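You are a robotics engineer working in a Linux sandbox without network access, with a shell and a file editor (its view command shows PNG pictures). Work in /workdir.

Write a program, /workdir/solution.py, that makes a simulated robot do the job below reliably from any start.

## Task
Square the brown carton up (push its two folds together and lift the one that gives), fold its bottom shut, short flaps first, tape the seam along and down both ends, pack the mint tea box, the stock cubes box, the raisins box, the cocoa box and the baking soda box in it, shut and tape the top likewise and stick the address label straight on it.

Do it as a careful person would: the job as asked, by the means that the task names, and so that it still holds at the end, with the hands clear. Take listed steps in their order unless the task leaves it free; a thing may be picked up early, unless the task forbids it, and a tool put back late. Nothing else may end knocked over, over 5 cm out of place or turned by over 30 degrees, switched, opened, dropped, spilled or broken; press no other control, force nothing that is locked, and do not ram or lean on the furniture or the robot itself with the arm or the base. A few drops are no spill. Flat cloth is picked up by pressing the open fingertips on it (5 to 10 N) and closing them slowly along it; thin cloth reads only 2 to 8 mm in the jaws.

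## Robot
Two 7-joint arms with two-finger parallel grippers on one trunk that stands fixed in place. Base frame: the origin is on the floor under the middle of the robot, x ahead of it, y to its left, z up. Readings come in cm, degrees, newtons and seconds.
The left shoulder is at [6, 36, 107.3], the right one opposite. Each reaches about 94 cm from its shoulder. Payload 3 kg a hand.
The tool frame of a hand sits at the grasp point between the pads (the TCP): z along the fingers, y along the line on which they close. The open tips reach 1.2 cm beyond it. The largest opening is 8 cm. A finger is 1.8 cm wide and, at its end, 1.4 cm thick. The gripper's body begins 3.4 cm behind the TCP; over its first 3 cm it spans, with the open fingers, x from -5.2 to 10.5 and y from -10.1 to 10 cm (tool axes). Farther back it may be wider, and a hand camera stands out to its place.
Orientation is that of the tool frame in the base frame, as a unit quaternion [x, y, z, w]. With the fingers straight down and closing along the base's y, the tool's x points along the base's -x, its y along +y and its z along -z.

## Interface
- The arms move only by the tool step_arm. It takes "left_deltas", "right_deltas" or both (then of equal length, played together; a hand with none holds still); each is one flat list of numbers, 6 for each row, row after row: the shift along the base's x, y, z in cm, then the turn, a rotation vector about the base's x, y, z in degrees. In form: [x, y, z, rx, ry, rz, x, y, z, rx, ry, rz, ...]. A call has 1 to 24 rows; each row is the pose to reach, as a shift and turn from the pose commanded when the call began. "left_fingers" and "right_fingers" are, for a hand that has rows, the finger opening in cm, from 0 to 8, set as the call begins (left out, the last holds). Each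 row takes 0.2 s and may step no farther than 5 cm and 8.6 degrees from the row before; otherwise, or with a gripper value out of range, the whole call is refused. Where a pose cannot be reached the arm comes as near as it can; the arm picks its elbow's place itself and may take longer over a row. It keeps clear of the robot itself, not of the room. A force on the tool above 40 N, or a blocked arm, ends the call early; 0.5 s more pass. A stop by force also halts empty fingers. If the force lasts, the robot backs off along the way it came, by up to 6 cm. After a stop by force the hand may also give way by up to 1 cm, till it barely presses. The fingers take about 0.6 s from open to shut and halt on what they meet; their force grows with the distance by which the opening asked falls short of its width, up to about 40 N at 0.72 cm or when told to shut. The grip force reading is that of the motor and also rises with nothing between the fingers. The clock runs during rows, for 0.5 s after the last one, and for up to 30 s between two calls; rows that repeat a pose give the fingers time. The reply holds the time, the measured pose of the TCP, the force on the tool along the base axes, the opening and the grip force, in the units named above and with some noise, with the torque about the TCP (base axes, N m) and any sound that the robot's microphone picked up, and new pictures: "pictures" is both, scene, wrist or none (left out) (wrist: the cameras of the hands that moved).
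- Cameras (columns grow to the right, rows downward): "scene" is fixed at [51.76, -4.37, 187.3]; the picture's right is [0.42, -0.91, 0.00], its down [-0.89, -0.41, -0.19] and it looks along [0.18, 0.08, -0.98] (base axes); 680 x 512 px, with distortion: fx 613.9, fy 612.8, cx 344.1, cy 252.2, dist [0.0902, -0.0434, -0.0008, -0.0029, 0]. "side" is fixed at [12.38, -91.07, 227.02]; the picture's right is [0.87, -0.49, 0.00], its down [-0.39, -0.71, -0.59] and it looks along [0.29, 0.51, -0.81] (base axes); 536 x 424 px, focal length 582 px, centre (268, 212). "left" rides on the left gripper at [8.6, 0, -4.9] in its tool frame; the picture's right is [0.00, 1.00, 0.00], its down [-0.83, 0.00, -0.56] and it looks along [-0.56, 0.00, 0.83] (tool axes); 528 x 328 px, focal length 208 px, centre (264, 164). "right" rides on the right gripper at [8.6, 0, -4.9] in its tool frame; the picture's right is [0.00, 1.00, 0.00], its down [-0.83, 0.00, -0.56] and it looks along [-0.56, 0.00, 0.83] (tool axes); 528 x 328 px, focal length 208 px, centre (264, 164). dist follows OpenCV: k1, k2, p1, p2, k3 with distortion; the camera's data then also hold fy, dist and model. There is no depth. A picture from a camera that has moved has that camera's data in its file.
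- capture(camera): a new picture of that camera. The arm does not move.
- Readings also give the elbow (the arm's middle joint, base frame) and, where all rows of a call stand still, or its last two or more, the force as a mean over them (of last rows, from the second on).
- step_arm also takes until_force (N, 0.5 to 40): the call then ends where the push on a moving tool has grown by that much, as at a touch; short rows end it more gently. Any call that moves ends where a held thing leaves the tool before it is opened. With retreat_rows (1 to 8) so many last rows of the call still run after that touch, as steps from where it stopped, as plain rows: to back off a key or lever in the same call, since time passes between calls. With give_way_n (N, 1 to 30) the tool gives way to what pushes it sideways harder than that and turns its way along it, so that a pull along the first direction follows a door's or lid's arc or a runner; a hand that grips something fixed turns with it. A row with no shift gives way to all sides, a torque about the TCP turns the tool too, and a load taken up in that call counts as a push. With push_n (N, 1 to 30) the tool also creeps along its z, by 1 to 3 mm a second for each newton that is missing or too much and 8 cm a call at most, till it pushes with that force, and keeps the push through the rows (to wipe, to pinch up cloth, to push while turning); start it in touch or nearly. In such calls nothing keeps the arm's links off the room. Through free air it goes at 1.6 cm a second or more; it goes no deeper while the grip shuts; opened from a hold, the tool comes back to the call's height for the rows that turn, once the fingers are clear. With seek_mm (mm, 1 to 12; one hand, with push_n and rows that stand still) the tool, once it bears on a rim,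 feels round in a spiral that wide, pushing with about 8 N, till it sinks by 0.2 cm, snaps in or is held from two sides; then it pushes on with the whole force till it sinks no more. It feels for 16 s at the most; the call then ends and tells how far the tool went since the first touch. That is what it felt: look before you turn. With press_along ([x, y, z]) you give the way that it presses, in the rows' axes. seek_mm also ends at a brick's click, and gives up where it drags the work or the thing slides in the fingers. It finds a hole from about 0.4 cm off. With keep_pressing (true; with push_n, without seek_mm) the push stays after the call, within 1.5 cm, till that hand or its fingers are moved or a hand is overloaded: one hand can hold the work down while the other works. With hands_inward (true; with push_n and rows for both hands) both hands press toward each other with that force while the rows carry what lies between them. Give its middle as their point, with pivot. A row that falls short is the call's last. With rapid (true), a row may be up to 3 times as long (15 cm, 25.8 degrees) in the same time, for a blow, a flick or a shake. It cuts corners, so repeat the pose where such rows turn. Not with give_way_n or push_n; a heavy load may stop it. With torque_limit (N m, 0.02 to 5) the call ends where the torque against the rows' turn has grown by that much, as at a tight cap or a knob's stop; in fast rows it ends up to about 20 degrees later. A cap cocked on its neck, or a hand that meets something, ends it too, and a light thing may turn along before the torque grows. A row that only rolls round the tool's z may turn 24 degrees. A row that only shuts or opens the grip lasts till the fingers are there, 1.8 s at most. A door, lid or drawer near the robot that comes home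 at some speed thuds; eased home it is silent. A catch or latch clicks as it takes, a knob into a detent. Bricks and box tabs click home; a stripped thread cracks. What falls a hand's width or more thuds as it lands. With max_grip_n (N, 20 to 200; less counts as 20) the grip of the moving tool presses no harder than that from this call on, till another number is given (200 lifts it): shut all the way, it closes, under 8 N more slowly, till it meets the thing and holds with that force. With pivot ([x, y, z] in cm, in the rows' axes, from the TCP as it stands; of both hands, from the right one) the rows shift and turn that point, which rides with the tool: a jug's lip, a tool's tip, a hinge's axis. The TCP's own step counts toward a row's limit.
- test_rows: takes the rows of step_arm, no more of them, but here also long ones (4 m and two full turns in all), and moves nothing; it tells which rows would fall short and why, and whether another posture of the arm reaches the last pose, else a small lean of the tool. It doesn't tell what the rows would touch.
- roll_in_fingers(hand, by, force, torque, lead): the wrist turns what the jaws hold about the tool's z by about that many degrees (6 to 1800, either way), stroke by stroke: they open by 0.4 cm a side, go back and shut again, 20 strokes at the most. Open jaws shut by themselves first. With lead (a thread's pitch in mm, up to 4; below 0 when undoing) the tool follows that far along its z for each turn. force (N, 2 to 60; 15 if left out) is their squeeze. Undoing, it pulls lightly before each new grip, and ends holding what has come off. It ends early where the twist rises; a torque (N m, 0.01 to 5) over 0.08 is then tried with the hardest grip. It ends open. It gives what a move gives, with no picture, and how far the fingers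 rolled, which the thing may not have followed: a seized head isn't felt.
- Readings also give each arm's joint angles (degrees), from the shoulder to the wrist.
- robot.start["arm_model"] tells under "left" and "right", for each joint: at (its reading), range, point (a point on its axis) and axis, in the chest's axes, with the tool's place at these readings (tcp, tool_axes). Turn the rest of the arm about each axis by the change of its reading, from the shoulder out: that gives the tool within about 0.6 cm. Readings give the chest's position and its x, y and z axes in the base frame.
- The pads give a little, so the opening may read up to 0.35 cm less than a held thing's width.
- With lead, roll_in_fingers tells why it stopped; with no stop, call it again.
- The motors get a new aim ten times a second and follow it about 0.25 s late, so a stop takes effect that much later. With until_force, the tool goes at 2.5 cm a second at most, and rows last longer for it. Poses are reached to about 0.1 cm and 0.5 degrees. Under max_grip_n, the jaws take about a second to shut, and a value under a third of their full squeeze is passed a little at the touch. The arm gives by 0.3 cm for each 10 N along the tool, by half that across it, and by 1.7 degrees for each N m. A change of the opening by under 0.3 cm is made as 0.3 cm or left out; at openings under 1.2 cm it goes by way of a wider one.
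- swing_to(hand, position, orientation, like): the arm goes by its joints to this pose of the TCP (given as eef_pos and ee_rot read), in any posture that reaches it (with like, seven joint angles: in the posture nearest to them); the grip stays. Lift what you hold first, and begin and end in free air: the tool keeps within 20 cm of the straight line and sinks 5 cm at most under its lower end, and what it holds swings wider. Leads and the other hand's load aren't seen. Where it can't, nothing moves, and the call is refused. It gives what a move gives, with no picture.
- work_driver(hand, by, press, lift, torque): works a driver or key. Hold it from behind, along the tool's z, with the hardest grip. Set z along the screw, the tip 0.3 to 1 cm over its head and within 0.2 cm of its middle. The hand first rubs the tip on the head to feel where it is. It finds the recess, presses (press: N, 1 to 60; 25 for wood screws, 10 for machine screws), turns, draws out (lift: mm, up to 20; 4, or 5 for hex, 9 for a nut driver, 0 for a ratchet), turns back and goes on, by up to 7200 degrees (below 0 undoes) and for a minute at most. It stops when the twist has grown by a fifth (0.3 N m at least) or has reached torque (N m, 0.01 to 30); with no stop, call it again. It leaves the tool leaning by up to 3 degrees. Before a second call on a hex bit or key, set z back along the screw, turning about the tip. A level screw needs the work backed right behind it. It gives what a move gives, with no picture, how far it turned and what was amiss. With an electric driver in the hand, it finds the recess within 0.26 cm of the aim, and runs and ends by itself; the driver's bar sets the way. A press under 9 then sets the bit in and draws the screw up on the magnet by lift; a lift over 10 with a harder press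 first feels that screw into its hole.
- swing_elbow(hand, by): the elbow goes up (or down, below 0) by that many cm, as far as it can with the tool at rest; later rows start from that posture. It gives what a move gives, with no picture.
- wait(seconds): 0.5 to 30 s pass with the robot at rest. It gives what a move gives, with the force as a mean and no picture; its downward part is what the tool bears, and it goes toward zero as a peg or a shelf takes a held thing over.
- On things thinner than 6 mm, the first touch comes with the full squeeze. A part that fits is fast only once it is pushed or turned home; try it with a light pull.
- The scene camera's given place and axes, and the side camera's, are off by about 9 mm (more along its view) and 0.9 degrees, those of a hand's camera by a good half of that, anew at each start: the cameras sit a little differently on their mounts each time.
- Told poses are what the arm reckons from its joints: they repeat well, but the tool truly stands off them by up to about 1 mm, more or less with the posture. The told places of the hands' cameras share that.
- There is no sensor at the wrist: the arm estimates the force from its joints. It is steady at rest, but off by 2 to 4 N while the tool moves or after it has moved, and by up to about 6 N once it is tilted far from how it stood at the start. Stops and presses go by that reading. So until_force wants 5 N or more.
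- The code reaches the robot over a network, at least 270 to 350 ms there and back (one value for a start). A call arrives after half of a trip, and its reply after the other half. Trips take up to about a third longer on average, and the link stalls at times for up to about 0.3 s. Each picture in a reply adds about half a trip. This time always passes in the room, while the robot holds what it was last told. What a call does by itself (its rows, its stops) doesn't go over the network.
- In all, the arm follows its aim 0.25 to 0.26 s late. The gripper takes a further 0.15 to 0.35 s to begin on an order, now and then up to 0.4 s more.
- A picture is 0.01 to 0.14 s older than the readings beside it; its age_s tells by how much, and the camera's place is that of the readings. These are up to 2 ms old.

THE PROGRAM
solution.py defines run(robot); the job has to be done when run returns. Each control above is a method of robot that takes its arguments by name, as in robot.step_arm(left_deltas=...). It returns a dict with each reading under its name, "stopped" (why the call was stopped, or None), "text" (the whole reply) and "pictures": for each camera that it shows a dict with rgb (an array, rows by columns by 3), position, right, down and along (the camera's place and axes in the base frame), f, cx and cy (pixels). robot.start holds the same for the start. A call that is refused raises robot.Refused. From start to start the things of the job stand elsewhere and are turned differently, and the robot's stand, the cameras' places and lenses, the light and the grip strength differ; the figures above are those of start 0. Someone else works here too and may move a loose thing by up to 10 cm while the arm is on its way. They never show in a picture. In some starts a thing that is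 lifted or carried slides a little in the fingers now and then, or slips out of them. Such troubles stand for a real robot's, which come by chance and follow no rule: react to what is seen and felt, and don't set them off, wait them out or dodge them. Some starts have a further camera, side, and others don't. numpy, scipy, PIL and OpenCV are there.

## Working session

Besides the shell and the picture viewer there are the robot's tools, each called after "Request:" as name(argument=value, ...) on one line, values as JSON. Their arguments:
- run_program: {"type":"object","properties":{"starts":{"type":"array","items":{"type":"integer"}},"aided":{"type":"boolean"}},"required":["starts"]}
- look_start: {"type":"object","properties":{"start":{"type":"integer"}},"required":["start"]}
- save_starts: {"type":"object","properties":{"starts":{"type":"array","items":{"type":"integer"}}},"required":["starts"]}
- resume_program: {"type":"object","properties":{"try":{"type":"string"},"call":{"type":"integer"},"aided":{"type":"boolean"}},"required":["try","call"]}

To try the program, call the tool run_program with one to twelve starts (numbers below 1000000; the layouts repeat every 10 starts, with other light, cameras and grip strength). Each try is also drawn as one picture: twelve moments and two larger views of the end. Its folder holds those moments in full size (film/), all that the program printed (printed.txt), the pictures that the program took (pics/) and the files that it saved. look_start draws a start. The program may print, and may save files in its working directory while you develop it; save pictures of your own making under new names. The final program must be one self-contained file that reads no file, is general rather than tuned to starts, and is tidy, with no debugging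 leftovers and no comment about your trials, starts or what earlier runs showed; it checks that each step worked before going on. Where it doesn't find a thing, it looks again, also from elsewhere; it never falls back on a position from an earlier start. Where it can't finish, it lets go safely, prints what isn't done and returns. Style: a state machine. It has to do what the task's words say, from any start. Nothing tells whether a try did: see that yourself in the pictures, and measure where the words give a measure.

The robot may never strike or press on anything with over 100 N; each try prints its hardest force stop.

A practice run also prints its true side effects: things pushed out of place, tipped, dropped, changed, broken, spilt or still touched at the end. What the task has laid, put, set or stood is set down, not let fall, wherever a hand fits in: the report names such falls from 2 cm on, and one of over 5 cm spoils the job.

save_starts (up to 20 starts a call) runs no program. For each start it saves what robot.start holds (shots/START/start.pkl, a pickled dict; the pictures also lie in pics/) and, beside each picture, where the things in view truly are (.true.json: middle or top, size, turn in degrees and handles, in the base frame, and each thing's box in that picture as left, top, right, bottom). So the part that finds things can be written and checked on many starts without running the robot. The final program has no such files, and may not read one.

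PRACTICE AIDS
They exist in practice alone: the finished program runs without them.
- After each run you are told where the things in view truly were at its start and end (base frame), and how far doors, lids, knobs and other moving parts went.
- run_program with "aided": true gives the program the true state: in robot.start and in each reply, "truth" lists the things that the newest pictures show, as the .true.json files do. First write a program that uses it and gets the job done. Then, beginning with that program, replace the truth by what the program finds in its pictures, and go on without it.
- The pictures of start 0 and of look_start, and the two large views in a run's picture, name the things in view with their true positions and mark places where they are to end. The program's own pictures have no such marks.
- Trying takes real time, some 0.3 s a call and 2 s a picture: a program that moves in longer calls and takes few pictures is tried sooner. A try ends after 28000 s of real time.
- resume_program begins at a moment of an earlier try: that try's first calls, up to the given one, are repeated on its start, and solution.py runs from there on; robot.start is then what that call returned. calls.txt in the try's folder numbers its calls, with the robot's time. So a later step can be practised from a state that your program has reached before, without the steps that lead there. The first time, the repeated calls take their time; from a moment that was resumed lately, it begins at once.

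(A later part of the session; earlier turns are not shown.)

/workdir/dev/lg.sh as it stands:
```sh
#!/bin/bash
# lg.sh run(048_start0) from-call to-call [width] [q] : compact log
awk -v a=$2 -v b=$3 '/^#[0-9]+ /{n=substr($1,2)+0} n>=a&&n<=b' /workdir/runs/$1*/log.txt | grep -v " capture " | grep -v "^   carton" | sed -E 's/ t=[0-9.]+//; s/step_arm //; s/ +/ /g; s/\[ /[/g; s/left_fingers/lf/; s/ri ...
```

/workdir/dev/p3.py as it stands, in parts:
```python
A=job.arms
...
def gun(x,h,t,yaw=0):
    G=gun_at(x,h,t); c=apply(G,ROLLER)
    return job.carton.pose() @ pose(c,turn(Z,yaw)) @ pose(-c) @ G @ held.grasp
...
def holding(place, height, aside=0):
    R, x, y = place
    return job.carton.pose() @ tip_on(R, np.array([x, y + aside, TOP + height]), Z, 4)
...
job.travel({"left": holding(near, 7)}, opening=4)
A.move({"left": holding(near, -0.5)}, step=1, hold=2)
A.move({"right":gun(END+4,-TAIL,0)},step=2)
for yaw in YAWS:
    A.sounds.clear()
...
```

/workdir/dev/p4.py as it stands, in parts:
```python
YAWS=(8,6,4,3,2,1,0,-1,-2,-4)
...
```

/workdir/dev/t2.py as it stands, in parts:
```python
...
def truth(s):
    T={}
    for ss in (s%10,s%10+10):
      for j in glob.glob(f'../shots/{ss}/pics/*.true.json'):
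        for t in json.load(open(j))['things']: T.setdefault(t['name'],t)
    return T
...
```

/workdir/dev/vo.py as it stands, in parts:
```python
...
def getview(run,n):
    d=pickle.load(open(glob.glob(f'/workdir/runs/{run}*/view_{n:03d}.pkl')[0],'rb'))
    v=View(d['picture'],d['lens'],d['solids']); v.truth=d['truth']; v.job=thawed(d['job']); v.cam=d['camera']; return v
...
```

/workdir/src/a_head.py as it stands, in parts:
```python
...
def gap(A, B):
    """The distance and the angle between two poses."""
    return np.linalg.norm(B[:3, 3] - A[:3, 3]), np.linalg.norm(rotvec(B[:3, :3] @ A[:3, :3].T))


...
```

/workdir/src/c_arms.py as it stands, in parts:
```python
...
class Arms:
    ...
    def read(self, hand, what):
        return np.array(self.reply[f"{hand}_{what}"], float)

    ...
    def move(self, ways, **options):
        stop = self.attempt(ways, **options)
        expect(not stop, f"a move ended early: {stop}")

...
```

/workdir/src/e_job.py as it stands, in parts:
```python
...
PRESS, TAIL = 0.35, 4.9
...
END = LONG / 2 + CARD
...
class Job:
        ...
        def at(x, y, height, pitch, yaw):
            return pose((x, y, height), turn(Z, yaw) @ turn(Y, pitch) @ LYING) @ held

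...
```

```bash
cd /workdir/dev; for s in 23 24 27 29 21 25; do echo "-- $s"; awk '/^== tape/{n++} n<1' ../runs/063_start$s/log.txt | grep heard | sed -E 's/ step_arm.*heard/ heard/' | tr '\n' ' '; grep -B1 -m1 "^== tape" ../runs/063_start$s/log.txt | head -1 | cut -c1-40;  awk '/^== tape/{n++} n<1' ../runs/063_start$s/log.txt | tail -3 | head -2 | sed -E 's/.*(p=.*) q=.*/\1/'; done; python3 - <<'E'
import pickle,json
exec(open('/workdir/dev/vo.py').read())
v=getview('063_start27',109); print(v.truth['green tape gun']); print(v.truth.keys())
E
```

```text
-- 23
   carton [ 61.2   6.7 -11.1  88.4  52.1
p=[ 73.1 -16.2  76.9] F=[-1.6 -0.4 -0.5] M=[0.05, 0.26, 0.09] o=2.18
p=[ 73.2 -16.2  79.5] F=[ 1.1 -0.3 -5. ] M=[0.05, 0.49, 0.02] o=2.18
-- 24
   carton [63.3  1.  -9.7 88.5 52.2 95.8
p=[ 73.2 -21.   76.9] F=[ 0.3 -0.1  2.3] M=[0.02, 0.1, 0.12] o=2.18
p=[ 73.1 -21.   79.4] F=[ 0.9  0.  -6.9] M=[-0.19, 0.28, 0.12] o=2.18
-- 27
   carton [66.4 -1.8 -9.7 88.1 53.1 94.8
p=[ 75.  -22.7  76.9] F=[ 1.3 -2.1  0.6] M=[0.11, 0.07, 0.03] o=2.2
p=[ 75.  -22.7  79.4] F=[-0.4 -1.6 -3.8] M=[0.06, 0.13, 0.01] o=2.2
-- 29
   carton [64.1 -1.4 -8.5 87.3 52.2 97.4
p=[ 73.3 -31.   76.9] F=[-0.5 -0.3  2.1] M=[-0.09, 0.37, 0.22] o=2.2
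p=[ 73.3 -31.   79.3] F=[ 2.5 -1.2 -6.8] M=[-0.1, 0.64, 0.16] o=2.2
-- 21
   carton [61.9  3.8 -8.  87.1 52.2 95. 
p=[ 66.5 -18.4  76.9] F=[ 0.  -0.4  0.2] M=[-0.09, -0.25, 0.07] o=2.2
p=[ 66.5 -18.4  79.3] F=[-0.8  1.1 -4.3] M=[-0.08, 0.18, 0.05] o=2.2
-- 25
   carton [64.4 -1.3 -6.9 87.6 51.8 95.6
p=[ 73.2 -26.1  76.9] F=[-0.8 -1.5  4.1] M=[0.2, 0.37, 0.19] o=2.18
p=[ 73.3 -26.1  79.4] F=[ 2.2 -0.3 -3.4] M=[0.0, 0.39, -0.01] o=2.18
{'name': 'green tape gun', 'centre': [86.4, -5.2, 92.8], 'size': [30.7, 12.5, 5.8], 'yaw': 79.0, 'tilt': 90, 'foot_top_z': [77.4, 108.1], 'handles': [[84.7, -5.0, 102.1]]}
dict_keys(['brown carton', 'mint tea box', 'brown carton inside', 'stock cubes box', 'raisins box', 'cocoa box', 'baking soda box', 'address label', 'label feeder', 'brown carton left bottom flap', 'brown carton front bottom flap', 'green tape gun', 'brown carton back bottom flap', 'brown carton back wall', 'brown carton left wall', 'brown carton back top flap', 'brown carton left top flap', 'brown carton right bottom flap', 'brown carton right wall', 'brown carton front top flap', 'brown carton right top flap', 'yellow ramekin'])
```

```bash
cd /workdir/dev; python3 - <<'E'
s=open('p3.py').read()
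i=s.index('for yaw in YAWS'); 
s=s[:i]+'''for x,tilt,h in ((0,0,-TAIL),(-0.2,0,-TAIL),(0.1,8,-TAIL),(0.1,20,-TAIL),(0.1,-4,-TAIL),(-0.5,0,-TAIL)):
    A.sounds.clear()
    A.move({"right":gun(END+1.75,h,tilt)},step=1,hold=2); f0=A.read("right","wrist_force")
    A.move({"right":gun(END+x,h,tilt)},step=.3,hold=2); f1=A.read("right","wrist_force"); s=list(A.sounds)
    A.move({"right":gun(END+x,-1,tilt)},step=.6,hold=2)
    print(x,tilt,(f1-f0).round(1),s,A.sounds)
    if A.sounds: break
    A.move({"right":gun(END+2,-1,tilt)},step=.6)
raise Halt
'''
open('p4.py','w').write(s)
E
./build.py resume=063_start27:tape patch=@p4.py
```

```text
/workdir/runs/063_start27/state_101_tape.pkl
```

Request:
resume_program(try="runs/063_start27", call=101)

```text
start 27: the program ran to its end; ended at 248 s after 10 calls; force stops 0; side effects: lp carton back bottom is still touched; lp carton front bottom is still touched; lp gun is still touched; picture: runs/066_start27/film.png
truly, at the start (base frame, cm): brown carton middle [68.4, 10.9, 74.2], turned -78.0 degrees; mint tea box middle [63.6, 31.1, 76.0], turned 95.0 degrees; brown carton inside top [64.0, 10.0, 81.8], turned -78.0 degrees; stock cubes box middle [92.8, 29.0, 75.3], turned 89.0 degrees; raisins box middle [77.1, 30.0, 75.6], turned 73.0 degrees; cocoa box middle [74.3, 39.8, 76.0], turned -95.0 degrees; baking soda box middle [92.9, 38.8, 75.5], turned -155.0 degrees; address label middle [66.5, -39.2, 81.5], turned -99.0 degrees; brown carton left bottom flap middle [59.3, 12.6, 74.8], turned to 0.0 degrees (shut 90.0, open 0.0); brown carton left wall middle [67.7, 14.3, 74.8], turned to 2.0 degrees (shut 90.0, open 0.0); brown carton front bottom flap middle [59.7, 9.1, 74.2], turned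 to 0.0 degrees (shut 90.0, open 0.0); brown carton back bottom flap middle [62.7, -5.6, 75.1], turned to 0.0 degrees (shut 90.0, open 0.0); brown carton left top flap middle [76.0, 16.1, 74.8], turned to 0.0 degrees (shut 90.0, open 0.0); brown carton front top flap middle [77.1, 12.7, 74.2], turned to 0.0 degrees (shut 90.0, open 0.0); brown carton back wall middle [71.4, -3.8, 75.1], turned to 178.0 degrees (shut 90.0, open 0.0)
truly, at the end (base frame, cm): brown carton middle [68.1, 7.0, 86.7], turned 170.0 degrees; mint tea box middle [63.6, 31.1, 76.0], turned 95.0 degrees; brown carton inside top [66.8, -0.5, 91.1], turned 170.0 degrees; stock cubes box middle [92.8, 29.0, 75.3], turned 89.0 degrees; raisins box middle [77.1, 30.0, 75.6], turned 73.0 degrees; cocoa box middle [74.3, 39.8, 76.0], turned -95.0 degrees; baking soda box middle [92.9, 38.8, 75.5], turned -155.0 degrees; address label middle [66.5, -39.2, 81.5], turned -99.0 degrees; brown carton right bottom flap middle [59.1, 0.6, 91.0], turned to 95.0 degrees (shut 90.0, open 0.0); green tape gun middle [82.8, -4.6, 105.5], turned -7.0 degrees; brown carton right wall middle [55.4, 1.4, 86.6], turned to 87.4 degrees (shut 90.0, open 0.0); brown carton back bottom flap middle [65.5, -4.2, 91.7], turned to 90.3 degrees (shut 90.0, open 0.0); brown carton front bottom flap middle [67.4, 3.3, 91.7], turned to 90.3 degrees (shut 90.0, open 0.0); brown carton back wall middle [64.8, -8.0, 86.7], turned to 92.6 degrees (shut 90.0, open 0.0); brown carton right top flap middle [55.5, 1.4, 78.1], turned to -0.0 degrees (shut 90.0, open 0.0); brown carton left bottom flap middle [73.7, -1.6, 91.3], turned to 91.5 degrees (shut 90.0, open 0.0)
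truly, parts that move: brown carton left bottom flap turns from 90 (shut) to 0 (open) degrees: 0 at the start, 0 to 91.6 on the way, 91.5 at the end; brown carton left wall turns from 90 (shut) to 0 (open) degrees: 2 at the start, 2 to 87.5 on the way, 87.4 at the end; brown carton front bottom flap turns from 90 (shut) to 0 (open) degrees: 0 at the start, 0 to 90.3 on the way, 90.3 at the end; brown carton back bottom flap turns from 90 (shut) to 0 (open) degrees: 0 at the start, 0 to 90.3 on the way, 90.3 at the end; brown carton left top flap turns from 90 (shut) to 0 (open) degrees: 0 at the start, 0 to 0 on the way, 0 at the end; brown carton front top flap turns from 90 (shut) to 0 (open) degrees: 0 at the start, 0 to 0 on the way, 0 at the end; brown carton back wall turns from 90 (shut) to 0 (open) degrees: 178 at the start, 92.5 to 178 on the way, 92.6 at the end; brown carton back top flap turns from 90 (shut) to 0 (open) degrees: 1.3 at the start, 1.3 to 1.3 on the way, 1.3 at the end
0 0 [ 3.5 -0.8 -0.4] ['rip'] ['rip', 'rip']
halted
```

```bash
cd /workdir/dev; python3 - <<'E'
s=open('p3.py').read()
i=s.index('for yaw in YAWS'); 
s=s[:i].replace('holding(near, -0.5)','holding(near, -0.8)')+'''A.move({"right":gun(END+1.75,-TAIL,0)},step=1,hold=2); A.sounds.clear(); print(A.read("left","wrist_force"),A.read("right","finger_force"))
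for x in np.arange(1.5,-1.3,-0.25):
    A.move({"right":gun(END+x,-TAIL,0)},step=.3,hold=3)
    print(x,A.read("right","wrist_force"),A.read("right","moment")[1],A.read("right","opening"),np.round(gap(A.at("right"),A.aim["right"]),2).tolist(),*A.sounds)
raise Halt
'''
open('p4.py','w').write(s)
E
./build.py resume=063_start27:tape patch=@p4.py
```

```text
/workdir/runs/063_start27/state_101_tape.pkl
```

Request:
resume_program(try="runs/063_start27", call=101)

```text
start 27: the program ran to its end; ended at 263 s after 20 calls; force stops 0; side effects: lp carton back bottom is still touched; lp carton front bottom is still touched; lp gun is still touched; picture: runs/067_start27/film.png
truly, at the start (base frame, cm): brown carton middle [68.4, 10.9, 74.2], turned -78.0 degrees; mint tea box middle [63.6, 31.1, 76.0], turned 95.0 degrees; brown carton inside top [64.0, 10.0, 81.8], turned -78.0 degrees; stock cubes box middle [92.8, 29.0, 75.3], turned 89.0 degrees; raisins box middle [77.1, 30.0, 75.6], turned 73.0 degrees; cocoa box middle [74.3, 39.8, 76.0], turned -95.0 degrees; baking soda box middle [92.9, 38.8, 75.5], turned -155.0 degrees; address label middle [66.5, -39.2, 81.5], turned -99.0 degrees; brown carton left bottom flap middle [59.3, 12.6, 74.8], turned to 0.0 degrees (shut 90.0, open 0.0); brown carton left wall middle [67.7, 14.3, 74.8], turned to 2.0 degrees (shut 90.0, open 0.0); brown carton front bottom flap middle [59.7, 9.1, 74.2], turned to 0.0 degrees (shut 90.0, open 0.0); brown carton back bottom flap middle [62.7, -5.6, 75.1], turned to 0.0 degrees (shut 90.0, open 0.0); brown carton left top flap middle [76.0, 16.1, 74.8], turned to 0.0 degrees (shut 90.0, open 0.0); brown carton front top flap middle [77.1, 12.7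, 74.2], turned to 0.0 degrees (shut 90.0, open 0.0); brown carton back wall middle [71.4, -3.8, 75.1], turned to 178.0 degrees (shut 90.0, open 0.0)
truly, at the end (base frame, cm): brown carton middle [68.1, 7.0, 86.6], turned 170.0 degrees; mint tea box middle [63.6, 31.1, 76.0], turned 95.0 degrees; brown carton inside top [66.8, -0.6, 91.1], turned 170.0 degrees; stock cubes box middle [92.8, 29.0, 75.3], turned 89.0 degrees; raisins box middle [77.1, 30.0, 75.6], turned 73.0 degrees; cocoa box middle [74.3, 39.8, 76.0], turned -95.0 degrees; baking soda box middle [92.9, 38.8, 75.5], turned -155.0 degrees; address label middle [66.5, -39.2, 81.5], turned -99.0 degrees; brown carton right bottom flap middle [59.2, 0.6, 91.0], turned to 95.0 degrees (shut 90.0, open 0.0); green tape gun middle [81.8, -4.5, 101.6], turned -11.0 degrees; brown carton right wall middle [55.5, 1.4, 86.6], turned to 87.4 degrees (shut 90.0, open 0.0); brown carton back bottom flap middle [65.5, -4.2, 91.7], turned to 90.4 degrees (shut 90.0, open 0.0); brown carton front bottom flap middle [67.5, 3.2, 91.7], turned to 90.3 degrees (shut 90.0, open 0.0); brown carton back wall middle [64.9, -8.0, 86.6], turned to 92.6 degrees (shut 90.0, open 0.0); brown carton left bottom flap middle [73.8, -1.6, 91.2], turned to 91.5 degrees (shut 90.0, open 0.0); brown carton right top flap middle [55.5, 1.4, 78.1], turned to -0.0 degrees (shut 90.0, open 0.0)
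truly, parts that move: brown carton left bottom flap turns from 90 (shut) to 0 (open) degrees: 0 at the start, 0 to 91.6 on the way, 91.5 at the end; brown carton left wall turns from 90 (shut) to 0 (open) degrees: 2 at the start, 2 to 87.5 on the way, 87.4 at the end; brown carton front bottom flap turns from 90 (shut) to 0 (open) degrees: 0 at the start, 0 to 90.3 on the way, 90.3 at the end; brown carton back bottom flap turns from 90 (shut) to 0 (open) degrees: 0 at the start, 0 to 90.4 on the way, 90.4 at the end; brown carton left top flap turns from 90 (shut) to 0 (open) degrees: 0 at the start, 0 to 0 on the way, 0 at the end; brown carton front top flap turns from 90 (shut) to 0 (open) degrees: 0 at the start, 0 to 0 on the way, 0 at the end; brown carton back wall turns from 90 (shut) to 0 (open) degrees: 178 at the start, 92.5 to 178 on the way, 92.6 at the end; brown carton back top flap turns from 90 (shut) to 0 (open) degrees: 1.3 at the start, 1.3 to 1.3 on the way, 1.3 at the end
[-0.2  1.  14.9] 23.6
1.5 [ 2.4 -2.7 -6.4] 0.11 2.2 [0.05, 0.18]
1.25 [ 2.2 -3.  -6.2] 0.06 2.2 [0.07, 0.05]
1.0 [ 3.6 -2.9 -6.9] -0.34 2.2 [0.08, 0.45]
0.75 [ 6.4 -1.7 -7.4] -0.63 2.2 [0.12, 0.89] rip
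0.5 [ 7.3 -2.1 -8.2] -0.7 2.2 [0.13, 1.08] rip
0.25 [ 8.  -3.  -6.8] -0.68 2.24 [0.12, 1.08] rip
0.0 [ 6.4 -1.6 -5.9] -0.8 2.24 [0.17, 1.1] rip
-0.25 [ 7.4 -3.3 -5.2] -0.76 2.28 [0.17, 1.02] rip
-0.5 [ 8.4 -3.7 -5.9] -0.73 2.32 [0.1, 1.1] rip
-0.75 [ 8.5 -2.8 -5.9] -0.74 2.36 [0.14, 1.1] rip
-1.0 [ 7.8 -2.8 -6.3] -0.83 2.36 [0.19, 1.17] rip
-1.25 [ 8.7 -3.8 -7. ] -0.8 2.39 [0.21, 1.25] rip
halted
```

```bash
cd /workdir/dev; python3 - <<'E'
s=open('p3.py').read()
i=s.index('for yaw in YAWS'); 
s=s[:i]+'''A.sounds.clear()
for yaw in (8,6,4,3,2,1,0,-1,-2,-3,-4):
    A.move({"right":gun(END+1.75,-TAIL,0,yaw)},step=1,hold=2); f0=A.read("right","moment")[1]
    A.move({"right":gun(END+0.2,-TAIL,0,yaw)},step=.3,hold=2)
    print(yaw,round(A.read("right","moment")[1]-f0,2),*A.sounds,end=' | ')
    if A.sounds: break
raise Halt
'''
open('p4.py','w').write(s)
E
./build.py resume=063_start27:tape patch=@p4.py
```

```text
/workdir/runs/063_start27/state_101_tape.pkl
```

Request:
resume_program(try="runs/063_start27", call=101)

```text
start 27: the program ran to its end; ended at 246 s after 9 calls; force stops 0; side effects: lp carton back bottom is still touched; lp carton front bottom is still touched; lp gun is still touched; picture: runs/068_start27/film.png
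truly, at the start (base frame, cm): brown carton middle [68.4, 10.9, 74.2], turned -78.0 degrees; mint tea box middle [63.6, 31.1, 76.0], turned 95.0 degrees; brown carton inside top [64.0, 10.0, 81.8], turned -78.0 degrees; stock cubes box middle [92.8, 29.0, 75.3], turned 89.0 degrees; raisins box middle [77.1, 30.0, 75.6], turned 73.0 degrees; cocoa box middle [74.3, 39.8, 76.0], turned -95.0 degrees; baking soda box middle [92.9, 38.8, 75.5], turned -155.0 degrees; address label middle [66.5, -39.2, 81.5], turned -99.0 degrees; brown carton left bottom flap middle [59.3, 12.6, 74.8], turned to 0.0 degrees (shut 90.0, open 0.0); brown carton left wall middle [67.7, 14.3, 74.8], turned to 2.0 degrees (shut 90.0, open 0.0); brown carton front bottom flap middle [59.7, 9.1, 74.2], turned to 0.0 degrees (shut 90.0, open 0.0); brown carton back bottom flap middle [62.7, -5.6, 75.1], turned to 0.0 degrees (shut 90.0, open 0.0); brown carton left top flap middle [76.0, 16.1, 74.8], turned to 0.0 degrees (shut 90.0, open 0.0); brown carton front top flap middle [77.1, 12.7, 74.2], turned to 0.0 degrees (shut 90.0, open 0.0); brown carton back wall middle [71.4, -3.8, 75.1], turned to 178.0 degrees (shut 90.0, open 0.0)
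truly, at the end (base frame, cm): brown carton middle [68.1, 7.0, 86.7], turned 170.0 degrees; mint tea box middle [63.6, 31.1, 76.0], turned 95.0 degrees; brown carton inside top [66.8, -0.5, 91.1], turned 170.0 degrees; stock cubes box middle [92.8, 29.0, 75.3], turned 89.0 degrees; raisins box middle [77.1, 30.0, 75.6], turned 73.0 degrees; cocoa box middle [74.3, 39.8, 76.0], turned -95.0 degrees; baking soda box middle [92.9, 38.8, 75.5], turned -155.0 degrees; address label middle [66.5, -39.2, 81.5], turned -99.0 degrees; brown carton right bottom flap middle [59.2, 0.6, 91.0], turned to 95.0 degrees (shut 90.0, open 0.0); green tape gun middle [83.1, -3.9, 101.5], turned -8.0 degrees; brown carton right wall middle [55.5, 1.4, 86.6], turned to 87.4 degrees (shut 90.0, open 0.0); brown carton back bottom flap middle [65.5, -4.2, 91.7], turned to 90.3 degrees (shut 90.0, open 0.0); brown carton front bottom flap middle [67.5, 3.3, 91.7], turned to 90.3 degrees (shut 90.0, open 0.0); brown carton back wall middle [64.9, -8.0, 86.7], turned to 92.6 degrees (shut 90.0, open 0.0); brown carton right top flap middle [55.5, 1.4, 78.1], turned to -0.0 degrees (shut 90.0, open 0.0); brown carton left bottom flap middle [73.8, -1.6, 91.3], turned to 91.5 degrees (shut 90.0, open 0.0)
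truly, parts that move: brown carton left bottom flap turns from 90 (shut) to 0 (open) degrees: 0 at the start, 0 to 91.6 on the way, 91.5 at the end; brown carton left wall turns from 90 (shut) to 0 (open) degrees: 2 at the start, 2 to 87.5 on the way, 87.4 at the end; brown carton front bottom flap turns from 90 (shut) to 0 (open) degrees: 0 at the start, 0 to 90.3 on the way, 90.3 at the end; brown carton back bottom flap turns from 90 (shut) to 0 (open) degrees: 0 at the start, 0 to 90.3 on the way, 90.3 at the end; brown carton left top flap turns from 90 (shut) to 0 (open) degrees: 0 at the start, 0 to 0 on the way, 0 at the end; brown carton front top flap turns from 90 (shut) to 0 (open) degrees: 0 at the start, 0 to 0 on the way, 0 at the end; brown carton back wall turns from 90 (shut) to 0 (open) degrees: 178 at the start, 92.5 to 178 on the way, 92.6 at the end; brown carton back top flap turns from 90 (shut) to 0 (open) degrees: 1.3 at the start, 1.3 to 1.3 on the way, 1.3 at the end
8 -0.69 rip | halted
```

```bash
cd /workdir/dev; ls ../runs/065*/film; ./lg.sh 065 108 124 200 m; echo; ./lg.sh 068 108 124 200 m
```

```text
00_220s.png
01_232s.png
02_232s.png
03_245s.png
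04_260s.png
05_274s.png
06_274s.png
07_289s.png
08_306s.png
09_323s.png
10_323s.png
11_328s.png
#108 |r p=[84.8 -4.9 104.8] F=[1.7 -0.9 -7.8] M=[0.39, 0.03, -0.05] 
#109 |r p=[82.6 -4.1 104.8] F=[2.6 -2.9 -6.5] M=[0.22, 0.02, 0.03] 
#110 |r p=[81.3 -3.9 104.9] F=[7.2 -2.2 -7.0] M=[0.11, -0.72, 0.05] 
#111 |r p=[81.2 -3.9 108.8] F=[5.9 -2.0 -7.9] M=[0.25, -0.71, -0.09] 
#112 |r p=[82.8 -4.1 108.7] F=[-0.1 -1.6 -6.8] M=[0.15, 0.07, -0.21] 
#113 |r p=[82.6 -4.2 104.8] F=[2.8 -1.0 -7.1] M=[0.34, 0.01, 0.07] 
#114 |r p=[81.2 -4.0 104.9] F=[5.8 -1.6 -6.1] M=[0.08, -0.68, -0.11] 
#115 |r p=[81.2 -4.1 108.8] F=[5.8 -2.4 -7.4] M=[0.19, -0.55, -0.08] 
#116 |r p=[82.8 -4.2 108.8] F=[1.6 -2.6 -6.4] M=[0.27, 0.03, -0.12] 
#117 |r p=[82.6 -4.3 104.8] F=[2.3 -2.1 -5.8] M=[0.19, 0.04, 0.08] 
#118 |r p=[81.3 -4.2 104.8] F=[7.5 -3.4 -5.5] M=[0.0, -0.58, 0.18] 
#119 |r p=[81.2 -4.1 108.8] F=[5.3 -2.7 -7.9] M=[0.19, -0.65, -0.12] 
#120 |r p=[82.8 -4.3 108.7] F=[0.3 -0.2 -6.1] M=[0.18, -0.03, -0.13] 
#121 |r p=[82.5 -4.3 104.9] F=[1.2 -2.2 -6.3] M=[0.39, -0.03, -0.17] 
#122 |r p=[81.2 -4.2 104.9] F=[6.8 -3.2 -7.0] M=[0.24, -0.67, -0.05] 
#123 |r p=[81.2 -4.2 108.8] F=[6.1 -2.8 -7.8] M=[0.15, -0.64, -0.2] 
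#124 |r p=[82.8 -4.3 108.7] F=[0.9 -1.5 -6.3] M=[0.23, 0.01, -0.18] 

#108 |r p=[84.8 -4.9 105.0] F=[1.8 -2.2 -5.9] M=[0.13, 0.04, 0.04] 
#109 |r p=[82.6 -4.1 104.9] F=[2.4 -2.2 -6.5] M=[0.24, -0.02, 0.05] 
#110 |r p=[81.2 -4.0 105.0] F=[7.5 -3.3 -6.4] M=[0.08, -0.71, 0.03] heard: rip
```

```bash
cd /workdir/dev; python3 - <<'E'
s=open('p3.py').read()
i=s.index('for yaw in YAWS'); 
s=s[:i]+'''A.sounds.clear()
def go(*p,**k):
    A.move({"right":[gun(*q) for q in p]},hold=2,**k); print(p[-1][0].__round__(2),p[-1][1:],A.read("right","wrist_force")[[0,2]],np.round(gap(A.at("right"),A.aim["right"]),2).tolist(),*A.sounds)
    if A.sounds: raise Halt
go((END+1.75,-TAIL,0),step=1)
go((END+0.95,-TAIL,0),step=.3)
go((END+0.95,-1,0),step=.6)
go((END+2,-1,0),(END+2,2.2,8),(END-2,2.2,8),step=1)
for h in (1.3,1.2,1.1,1.0,0.9,0.7): go((END-2,h,8),step=.2)
go((END-7,0.9,8),step=.6)
go((END-7,2.5,8),(END+2,2.5,0),(END+1.75,-TAIL,0),step=1)
for x in (0.85,0.75,0.65,0.5,0.2,-0.5): go((END+x,-TAIL,0),step=.3)
raise Halt
'''
open('p4.py','w').write(s)
E
./build.py resume=063_start27:tape patch=@p4.py
```

```text
/workdir/runs/063_start27/state_101_tape.pkl
```

Request:
resume_program(try="runs/063_start27", call=101)

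```text
start 27: the program ran to its end; ended at 276 s after 23 calls; force stops 0; side effects: lp carton back bottom is still touched; lp carton front bottom is still touched; picture: runs/069_start27/film.png
truly, at the start (base frame, cm): brown carton middle [68.4, 10.9, 74.2], turned -78.0 degrees; mint tea box middle [63.6, 31.1, 76.0], turned 95.0 degrees; brown carton inside top [64.0, 10.0, 81.8], turned -78.0 degrees; stock cubes box middle [92.8, 29.0, 75.3], turned 89.0 degrees; raisins box middle [77.1, 30.0, 75.6], turned 73.0 degrees; cocoa box middle [74.3, 39.8, 76.0], turned -95.0 degrees; baking soda box middle [92.9, 38.8, 75.5], turned -155.0 degrees; address label middle [66.5, -39.2, 81.5], turned -99.0 degrees; brown carton left bottom flap middle [59.3, 12.6, 74.8], turned to 0.0 degrees (shut 90.0, open 0.0); brown carton left wall middle [67.7, 14.3, 74.8], turned to 2.0 degrees (shut 90.0, open 0.0); brown carton front bottom flap middle [59.7, 9.1, 74.2], turned to 0.0 degrees (shut 90.0, open 0.0); brown carton back bottom flap middle [62.7, -5.6, 75.1], turned to 0.0 degrees (shut 90.0, open 0.0); brown carton left top flap middle [76.0, 16.1, 74.8], turned to 0.0 degrees (shut 90.0, open 0.0); brown carton front top flap middle [77.1, 12.7, 74.2], turned to 0.0 degrees (shut 90.0, open 0.0); brown carton back wall middle [71.4, -3.8, 75.1], turned to 178.0 degrees (shut 90.0, open 0.0)
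truly, at the end (base frame, cm): brown carton middle [68.0, 7.1, 86.6], turned 171.0 degrees; mint tea box middle [63.6, 31.1, 76.0], turned 95.0 degrees; brown carton inside top [66.8, -0.4, 91.1], turned 171.0 degrees; stock cubes box middle [92.8, 29.0, 75.3], turned 89.0 degrees; raisins box middle [77.1, 30.0, 75.6], turned 73.0 degrees; cocoa box middle [74.3, 39.8, 76.0], turned -95.0 degrees; baking soda box middle [92.9, 38.8, 75.5], turned -155.0 degrees; address label middle [66.5, -39.2, 81.5], turned -99.0 degrees; brown carton right bottom flap middle [59.2, 0.7, 91.0], turned to 94.9 degrees (shut 90.0, open 0.0); brown carton right wall middle [55.4, 1.4, 86.6], turned to 87.4 degrees (shut 90.0, open 0.0); brown carton back bottom flap middle [65.5, -4.1, 92.0], turned to 86.0 degrees (shut 90.0, open 0.0); brown carton front bottom flap middle [67.4, 3.4, 91.9], turned to 87.8 degrees (shut 90.0, open 0.0); brown carton back wall middle [64.9, -7.9, 86.6], turned to 92.6 degrees (shut 90.0, open 0.0); brown carton right top flap middle [55.4, 1.4, 78.1], turned to -0.0 degrees (shut 90.0, open 0.0); brown carton left bottom flap middle [73.8, -1.4, 91.2], turned to 91.5 degrees (shut 90.0, open 0.0); brown carton back top flap middle [64.9, -7.8, 77.8], turned to 1.0 degrees (shut 90.0, open 0.0)
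truly, parts that move: brown carton left bottom flap turns from 90 (shut) to 0 (open) degrees: 0 at the start, 0 to 91.6 on the way, 91.5 at the end; brown carton left wall turns from 90 (shut) to 0 (open) degrees: 2 at the start, 2 to 87.5 on the way, 87.4 at the end; brown carton front bottom flap turns from 90 (shut) to 0 (open) degrees: 0 at the start, 0 to 90.4 on the way, 87.8 at the end; brown carton back bottom flap turns from 90 (shut) to 0 (open) degrees: 0 at the start, 0 to 90.4 on the way, 86 at the end; brown carton left top flap turns from 90 (shut) to 0 (open) degrees: 0 at the start, 0 to 0 on the way, 0 at the end; brown carton front top flap turns from 90 (shut) to 0 (open) degrees: 0 at the start, 0 to 0 on the way, 0 at the end; brown carton back wall turns from 90 (shut) to 0 (open) degrees: 178 at the start, 92.5 to 178 on the way, 92.6 at the end; brown carton back top flap turns from 90 (shut) to 0 (open) degrees: 1.3 at the start, 1 to 1.3 on the way, 1 at the end
13.1 (-4.9, 0) [ 4.6 -6.6] [0.09, 0.05]
12.3 (-4.9, 0) [ 4.4 -6.8] [0.05, 0.67]
12.3 (-1, 0) [ 3.5 -7.1] [0.03, 0.61]
9.35 (2.2, 8) [ 1.9 -7.7] [0.07, 0.33]
9.35 (1.3, 8) [ 1.3 -5.4] [0.05, 0.26]
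9.35 (1.2, 8) [ 1.1 -5. ] [0.07, 0.26]
9.35 (1.1, 8) [ 2.  -5.5] [0.1, 0.26]
9.35 (1.0, 8) [ 1.4 -4.2] [0.03, 0.26]
9.35 (0.9, 8) [ 1.8 -3.6] [0.08, 0.14]
9.35 (0.7, 8) [1.9 1.8] [0.25, 0.19]
4.35 (0.9, 8) [ 4.1 -1.2] [0.12, 0.07]
13.1 (-4.9, 0) [ 1.2 -5.9] [0.07, 0.05]
12.2 (-4.9, 0) [ 6.2 -6.8] [0.07, 0.71]
12.1 (-4.9, 0) [ 6.  -7.2] [0.1, 0.85]
12.0 (-4.9, 0) [ 6.9 -7.5] [0.13, 1.0]
expect:raise Trouble(complaint) < move:expect(not stop, f"a move ended early: {stop}") < go: < <module>: < run:exec(PATCH, globals() | dict(job=job)) Trouble('a move ended early: stopped in row 3 (right hand): the held thing left the tool; the commanded pose is now the measured one')
```

```bash
cd /workdir/dev; ./lg.sh 069 122 126 250 m | tail -2; python3 - <<'E'
s=open('p4.py').read()
i=s.index('go((END+1.75,-TAIL,0),step=1)'); 
s=s[:i]+'''go((END+1.75,-TAIL,0),step=1)
go((END+0.95,-TAIL,0),step=.3)
go((END+0.95,-1,0),step=.6)
for tilt in (0,-5,-10,-15,5):
    A.move({"right":[gun(END+2,-1,0),gun(END+1.75,-TAIL,tilt)]},step=1,degrees=3)
    go((END+0.4,-TAIL,tilt),step=.3)
A.move({"right":[gun(END+2,-TAIL,0),gun(END+2,2.5,8),gun(END-2,2.5,20)]},step=1,degrees=3)
for tilt in (20,35):
    A.move({"right":gun(END-2,2,tilt)},step=1,degrees=3)
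    go((END-2,0.6,tilt),step=.3)
raise Halt
'''
open('p4.py','w').write(s)
E
./build.py resume=063_start27:tape patch=@p4.py
```

```text
#123 |r p=[81.5 -4.5 104.9] F=[6.9 -3.4 -7.5] M=[0.07, -0.54, -0.01] 
#124 |r p=[81.3 -4.2 105.1] F=[1.9 -0.9 -1.2] M=[0.02, -0.08, -0.09] heard: thud ; stopped in row 3 (right hand): the held thing left the tool; 
/workdir/runs/063_start27/state_101_tape.pkl
```

Request:
resume_program(try="runs/063_start27", call=101)

```text
start 27: the program ran to its end; ended at 252 s after 11 calls; force stops 0; side effects: lp carton back bottom is still touched; lp carton front bottom is still touched; picture: runs/070_start27/film.png
truly, at the start (base frame, cm): brown carton middle [68.4, 10.9, 74.2], turned -78.0 degrees; mint tea box middle [63.6, 31.1, 76.0], turned 95.0 degrees; brown carton inside top [64.0, 10.0, 81.8], turned -78.0 degrees; stock cubes box middle [92.8, 29.0, 75.3], turned 89.0 degrees; raisins box middle [77.1, 30.0, 75.6], turned 73.0 degrees; cocoa box middle [74.3, 39.8, 76.0], turned -95.0 degrees; baking soda box middle [92.9, 38.8, 75.5], turned -155.0 degrees; address label middle [66.5, -39.2, 81.5], turned -99.0 degrees; brown carton left bottom flap middle [59.3, 12.6, 74.8], turned to 0.0 degrees (shut 90.0, open 0.0); brown carton left wall middle [67.7, 14.3, 74.8], turned to 2.0 degrees (shut 90.0, open 0.0); brown carton front bottom flap middle [59.7, 9.1, 74.2], turned to 0.0 degrees (shut 90.0, open 0.0); brown carton back bottom flap middle [62.7, -5.6, 75.1], turned to 0.0 degrees (shut 90.0, open 0.0); brown carton left top flap middle [76.0, 16.1, 74.8], turned to 0.0 degrees (shut 90.0, open 0.0); brown carton front top flap middle [77.1, 12.7, 74.2], turned to 0.0 degrees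 (shut 90.0, open 0.0); brown carton back wall middle [71.4, -3.8, 75.1], turned to 178.0 degrees (shut 90.0, open 0.0)
truly, at the end (base frame, cm): brown carton middle [68.1, 7.1, 86.6], turned 170.0 degrees; mint tea box middle [63.6, 31.1, 76.0], turned 95.0 degrees; brown carton inside top [66.8, -0.5, 91.1], turned 170.0 degrees; stock cubes box middle [92.8, 29.0, 75.3], turned 89.0 degrees; raisins box middle [77.1, 30.0, 75.6], turned 73.0 degrees; cocoa box middle [74.3, 39.8, 76.0], turned -95.0 degrees; baking soda box middle [92.9, 38.8, 75.5], turned -155.0 degrees; address label middle [66.5, -39.2, 81.5], turned -99.0 degrees; brown carton right bottom flap middle [59.2, 0.7, 91.0], turned to 95.0 degrees (shut 90.0, open 0.0); brown carton right wall middle [55.5, 1.5, 86.6], turned to 87.4 degrees (shut 90.0, open 0.0); brown carton back bottom flap middle [65.6, -4.2, 92.0], turned to 85.8 degrees (shut 90.0, open 0.0); brown carton front bottom flap middle [67.5, 3.4, 91.9], turned to 87.6 degrees (shut 90.0, open 0.0); brown carton back wall middle [64.9, -7.9, 86.6], turned to 92.6 degrees (shut 90.0, open 0.0); brown carton right top flap middle [55.5, 1.5, 78.1], turned to -0.0 degrees (shut 90.0, open 0.0); brown carton left bottom flap middle [73.8, -1.5, 91.2], turned to 91.5 degrees (shut 90.0, open 0.0); brown carton back top flap middle [64.9, -7.8, 77.8], turned to 1.2 degrees (shut 90.0, open 0.0)
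truly, parts that move: brown carton left bottom flap turns from 90 (shut) to 0 (open) degrees: 0 at the start, 0 to 91.6 on the way, 91.5 at the end; brown carton left wall turns from 90 (shut) to 0 (open) degrees: 2 at the start, 2 to 87.5 on the way, 87.4 at the end; brown carton front bottom flap turns from 90 (shut) to 0 (open) degrees: 0 at the start, 0 to 90.3 on the way, 87.6 at the end; brown carton back bottom flap turns from 90 (shut) to 0 (open) degrees: 0 at the start, 0 to 90.4 on the way, 85.8 at the end; brown carton left top flap turns from 90 (shut) to 0 (open) degrees: 0 at the start, 0 to 0 on the way, 0 at the end; brown carton front top flap turns from 90 (shut) to 0 (open) degrees: 0 at the start, 0 to 0 on the way, 0 at the end; brown carton back wall turns from 90 (shut) to 0 (open) degrees: 178 at the start, 92.5 to 178 on the way, 92.6 at the end; brown carton back top flap turns from 90 (shut) to 0 (open) degrees: 1.3 at the start, 1.2 to 1.3 on the way, 1.2 at the end
13.1 (-4.9, 0) [ 2.1 -5.9] [0.08, 0.08]
12.3 (-4.9, 0) [ 4.1 -5.8] [0.09, 0.64]
12.3 (-1, 0) [ 3.7 -8.1] [0.06, 0.48]
expect:raise Trouble(complaint) < move:expect(not stop, f"a move ended early: {stop}") < <module>: < run:exec(PATCH, globals() | dict(job=job)) Trouble('a move ended early: stopped in row 6 (right hand): the held thing left the tool; the commanded pose is now the measured one')
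```

```bash
cd /workdir/dev; ./build.py resume=063_start29:96 patch=@p4.py
```

```text
/workdir/runs/063_start29/state_096_tape.pkl
```

Request:
resume_program(try="runs/063_start29", call=96)

```text
start 29: the program ran to its end; ended at 237 s after 12 calls; force stops 0; side effects: lp carton back bottom is still touched; lp carton front bottom is still touched; lp gun is still touched; picture: runs/071_start29/film.png
truly, at the start (base frame, cm): brown carton middle [71.0, 5.5, 74.2], turned -90.0 degrees; mint tea box middle [88.3, 26.6, 76.0], turned 0.0 degrees; brown carton inside top [66.5, 5.5, 81.8], turned -90.0 degrees; stock cubes box middle [63.3, 37.8, 75.3], turned -98.0 degrees; raisins box middle [73.5, 26.0, 75.6], turned -38.0 degrees; cocoa box middle [83.9, 36.7, 76.0], turned -64.0 degrees; baking soda box middle [89.7, 19.0, 75.5], turned -88.0 degrees; address label middle [61.5, -43.0, 81.5], turned -90.0 degrees; brown carton right bottom flap middle [62.5, -13.0, 74.4], turned to -0.0 degrees (shut 90.0, open 0.0); brown carton back bottom flap middle [62.1, -9.5, 75.1], turned to 0.0 degrees (shut 90.0, open 0.0); green tape gun middle [72.9, -29.5, 76.9], turned 0.0 degrees; brown carton right wall middle [71.0, -13.0, 74.4], turned to 2.0 degrees (shut 90.0, open 0.0); brown carton back wall middle [71.0, -9.5, 75.1], turned to 178.0 degrees (shut 90.0, open 0.0); label feeder middle [64.1, -43.0, 77.7], turned -90.0 degrees; brown carton right top flap middle [79.5, -13.0, 74.4], turned to -0.0 degrees (shut 90.0, open 0.0); brown carton back top flap middle [79.9, -9.5, 75.1], turned to 0.0 degrees (shut 90.0, open 0.0)
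truly, at the end (base frame, cm): brown carton middle [65.4, 7.3, 86.7], turned 172.0 degrees; mint tea box middle [88.3, 26.6, 76.0], turned 0.0 degrees; brown carton inside top [64.3, -0.3, 91.1], turned 172.0 degrees; stock cubes box middle [63.3, 37.8, 75.3], turned -98.0 degrees; raisins box middle [73.5, 26.0, 75.6], turned -38.0 degrees; cocoa box middle [83.9, 36.7, 76.0], turned -64.0 degrees; baking soda box middle [89.7, 19.0, 75.5], turned -88.0 degrees; address label middle [61.5, -43.0, 81.5], turned -90.0 degrees; brown carton right bottom flap middle [56.7, 0.6, 91.1], turned to 92.9 degrees (shut 90.0, open 0.0); green tape gun middle [80.9, -3.9, 101.5], turned -8.0 degrees; brown carton right wall middle [52.9, 1.3, 86.6], turned to 87.4 degrees (shut 90.0, open 0.0); brown carton back bottom flap middle [63.2, -4.0, 91.7], turned to 90.4 degrees (shut 90.0, open 0.0); brown carton front bottom flap middle [64.9, 3.5, 91.7], turned to 90.3 degrees (shut 90.0, open 0.0); brown carton back wall middle [62.7, -7.8, 86.7], turned to 92.6 degrees (shut 90.0, open 0.0); brown carton right top flap middle [53.0, 1.3, 78.1], turned to -0.0 degrees (shut 90.0, open 0.0); brown carton left bottom flap middle [71.3, -1.1, 91.1], turned to 93.8 degrees (shut 90.0, open 0.0)
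truly, parts that move: brown carton right bottom flap turns from 90 (shut) to 0 (open) degrees: -0 at the start, -0 to 153.9 on the way, 92.9 at the end; brown carton back bottom flap turns from 90 (shut) to 0 (open) degrees: 0 at the start, -2.3 to 90.4 on the way, 90.4 at the end; brown carton right wall turns from 90 (shut) to 0 (open) degrees: 2 at the start, 2 to 135 on the way, 87.4 at the end; brown carton back wall turns from 90 (shut) to 0 (open) degrees: 178 at the start, 45 to 178 on the way, 92.6 at the end; brown carton right top flap turns from 90 (shut) to 0 (open) degrees: -0 at the start, -0 to -0 on the way, -0 at the end; brown carton back top flap turns from 90 (shut) to 0 (open) degrees: 0 at the start, 0 to 1.3 on the way, 1.3 at the end; brown carton front bottom flap turns from 90 (shut) to 0 (open) degrees: 0 at the start, -1.4 to 90.3 on the way, 90.3 at the end; brown carton left bottom flap turns from 90 (shut) to 0 (open) degrees: 0 at the start, 0 to 155.4 on the way, 93.8 at the end
13.1 (-4.9, 0) [ 4.9 -2.8] [0.01, 0.11]
12.3 (-4.9, 0) [ 6.5 -2.1] [0.07, 0.09]
12.3 (-1, 0) [ 6.7 -5.1] [0.08, 0.25]
11.75 (-4.9, 0) [ 8.7 -2.9] [0.2, 1.31] rip
halted
```

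```bash
cd /workdir/dev; cat > t15.py <<'E'
exec(open('/workdir/dev/vo.py').read())
import re
for d in sorted(glob.glob('/workdir/runs/0[456]*_start*')):
    try: L=open(d+'/log.txt').read().split('== ')
    except: continue
    for s in L:
        if s.startswith('tape'):
            rows=[]
            for l in s.split('\n'):
                m=re.match(r'#(\d+) step_arm(.*)\|r n=(\d+) p=\[([^\]]*)\] F=\[([^\]]*)\] M=\[([^\]]*)\] o=([\d.]+)',l)
                if m and '|l' not in l: rows.append((int(m[1]),np.array(m[4].split(),float),np.array(m[5].split(),float),np.array(m[6].split(','),float),float(m[7]),'rip' in l,'until' in l))
            k=next((i for i,r in enumerate(rows) if r[6]),None)
            if k is None or k<4: continue
            a,b,c=rows[k-4:k-1]
            print(d.split('/')[-1],b[0],'dM',round(b[3][1]-a[3][1],2),round(c[3][1]-a[3][1],2),'dx',round(b[1][0]-a[1][0],1),'z',b[1][2],'o',a[4],b[4],c[4],b[5],c[5])
E
python3 t15.py
```

```text
048_start2 207 dM 0.48 0.32 dx -12.2 z 110.8 o 2.18 2.18 2.18 True False
048_start2 239 dM 0.22 0.17 dx -12.3 z 109.2 o 2.18 2.18 2.18 False False
048_start2 270 dM 0.25 0.37 dx -12.2 z 110.8 o 2.18 2.18 2.18 True False
048_start2 301 dM -0.06 -0.12 dx -12.2 z 110.8 o 2.18 2.18 2.18 True False
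050_start4 143 dM -0.96 -0.77 dx -1.3 z 105.0 o 2.2 2.2 2.2 True True
050_start4 206 dM -1.01 -0.29 dx -1.2 z 105.1 o 2.2 2.2 2.2 True True
051_start2 165 dM -1.0 -0.42 dx -1.2 z 105.0 o 2.18 2.18 2.18 True True
051_start2 230 dM -1.12 -0.54 dx -1.3 z 105.0 o 2.18 2.18 2.2 True True
051_start2 295 dM -1.21 -0.8 dx -1.3 z 104.9 o 2.18 2.18 2.2 True True
051_start2 360 dM -1.27 -0.83 dx -1.1 z 104.9 o 2.18 2.18 2.2 True True
051_start2 395 dM -0.99 -0.62 dx -1.3 z 104.9 o 2.18 2.18 2.18 True True
051_start2 430 dM -1.09 -0.73 dx -1.2 z 105.0 o 2.18 2.18 2.18 True True
051_start2 465 dM -1.12 -0.56 dx -1.3 z 105.0 o 2.18 2.18 2.18 True True
052_start10 122 dM -0.94 -0.63 dx -1.3 z 104.8 o 2.18 2.21 2.21 True True
052_start12 137 dM -0.81 -0.68 dx -1.3 z 104.9 o 2.2 2.2 2.2 True True
052_start12 187 dM -0.96 -0.52 dx -1.4 z 104.9 o 2.2 2.2 2.2 True True
052_start12 257 dM -0.96 -0.79 dx -1.4 z 104.9 o 2.2 2.2 2.2 True True
052_start12 338 dM -0.18 0.58 dx -1.3 z 105.6 o 2.2 2.32 2.2 False False
052_start12 369 dM -0.41 0.78 dx -1.4 z 105.6 o 2.2 2.28 2.2 False False
052_start15 114 dM -0.72 -0.21 dx -1.4 z 104.9 o 2.2 2.24 2.24 True True
052_start15 182 dM -0.88 -0.51 dx -1.5 z 104.9 o 2.2 2.2 2.2 True True
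052_start15 251 dM -0.71 0.03 dx -1.3 z 105.0 o 2.2 2.2 2.2 True True
052_start16 114 dM -0.89 -0.59 dx -1.4 z 104.9 o 2.19 2.24 2.24 True True
052_start16 182 dM -0.83 -0.73 dx -1.3 z 105.0 o 2.19 2.23 2.24 True True
052_start16 251 dM -0.84 -0.59 dx -1.4 z 104.9 o 2.19 2.24 2.26 True True
052_start16 335 dM -0.73 -0.49 dx -1.4 z 104.9 o 2.19 2.24 2.24 True False
052_start17 114 dM -0.77 -0.76 dx -1.3 z 105.0 o 2.19 2.19 2.19 True True
052_start19 104 dM -0.96 -0.76 dx -1.3 z 105.0 o 2.18 2.2 2.21 True True
052_start19 172 dM -1.11 -0.76 dx -1.3 z 105.0 o 2.18 2.21 2.22 True True
052_start19 243 dM -1.05 -0.83 dx -1.3 z 104.9 o 2.18 2.2 2.21 True True
052_start19 329 dM -0.93 -0.86 dx -1.3 z 105.0 o 2.18 2.21 2.22 True True
054_start16 114 dM -0.12 -0.11 dx -1.5 z 105.2 o 2.19 2.19 2.19 False False
055_start16 114 dM -0.61 -0.33 dx -1.2 z 104.9 o 2.19 2.23 2.24 True True
058_start16 114 dM -1.0 -0.58 dx -1.3 z 105.0 o 2.19 2.24 2.24 True True
059_start16 114 dM -1.0 -0.58 dx -1.3 z 105.0 o 2.19 2.24 2.24 True True
062_start16 109 dM -0.04 -0.28 dx 4.1 z 96.3 o 2.19 2.19 2.19 False False
062_start16 142 dM -0.7 -0.39 dx -1.4 z 105.4 o 2.19 2.24 2.23 True True
063_start20 99 dM -0.77 -0.76 dx -1.3 z 104.5 o 2.2 2.2 2.2 True True
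063_start21 120 dM -0.8 -0.38 dx -1.3 z 105.0 o 2.2 2.2 2.2 True True
063_start22 117 dM 0.0 0.15 dx 0.0 z 96.0 o 2.21 2.21 2.21 False False
063_start22 143 dM 0.01 0.16 dx 0.0 z 96.1 o 2.21 2.21 2.21 False False
063_start22 177 dM 0.0 0.14 dx 0.0 z 96.2 o 2.21 2.21 2.21 False False
063_start22 211 dM 0.01 -0.1 dx 0.0 z 96.2 o 2.21 2.21 2.21 False False
063_start23 136 dM -0.72 -0.34 dx -1.3 z 105.4 o 2.18 2.2 2.2 False False
063_start23 202 dM -0.94 -0.55 dx -1.3 z 105.3 o 2.18 2.2 2.21 True True
063_start24 106 dM -0.98 -0.43 dx -1.4 z 105.3 o 2.18 2.21 2.21 False False
063_start25 107 dM -0.72 -0.81 dx -1.4 z 104.3 o 2.18 2.18 2.18 False True
063_start25 310 dM -1.12 -1.0 dx -1.3 z 96.9 o 2.18 2.2 2.2 True True
063_start26 117 dM -1.07 -0.5 dx -1.3 z 104.7 o 2.18 2.18 2.18 True True
063_start26 301 dM -1.16 -0.62 dx -1.3 z 97.6 o 2.18 2.21 2.21 True True
063_start27 112 dM -0.79 -0.78 dx -1.4 z 104.4 o 2.2 2.2 2.24 False False
063_start28 127 dM -0.74 -0.16 dx -1.4 z 105.1 o 2.18 2.22 2.22 True True
063_start28 347 dM -0.93 -0.57 dx -1.4 z 97.7 o 2.18 2.22 2.22 True True
063_start29 107 dM -0.92 -0.32 dx -1.3 z 105.0 o 2.2 2.2 2.2 False False
063_start29 180 dM -0.87 -0.3 dx -1.4 z 105.1 o 2.2 2.2 2.2 True True
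063_start29 377 dM -1.02 -0.38 dx -1.4 z 97.7 o 2.2 2.2 2.2 True True
```

```bash
cd /workdir/dev; python3 - <<'E'
s=open('p3.py').read()
i=s.index('for yaw in YAWS'); 
s=s[:i]+'''A.sounds.clear()
def go(*p,**k):
    A.move({"right":[gun(*q) for q in p]},hold=2,**k); print(round(p[-1][0]-END,2),p[-1][1:],A.read("right","moment")[1],np.round(gap(A.at("right"),A.aim["right"]),2).tolist(),*A.sounds)
    if A.sounds: raise Halt
go((END+1.75,-TAIL,0),step=1)
go((END+0.2,-TAIL,0),step=.3)
go((END+0.2,-1,0),step=.6)
for tilt,x in ((0,0.2),(-8,0.2),(6,0.2),(0,-0.6)):
    A.move({"right":[gun(END+2,-1,0),gun(END+1.75,-TAIL,tilt)]},step=1,degrees=3)
    go((END+x,-TAIL,tilt),step=.3)
A.move({"right":[gun(END+3,-TAIL,0),gun(END+3,8,0),gun(END+3,-TAIL,0)]},step=3)
go((END+0.2,-TAIL,0),step=.3)
raise Halt
'''
open('p4.py','w').write(s)
E
./build.py resume=063_start29:96 patch=@p4.py
```

```text
/workdir/runs/063_start29/state_096_tape.pkl
```

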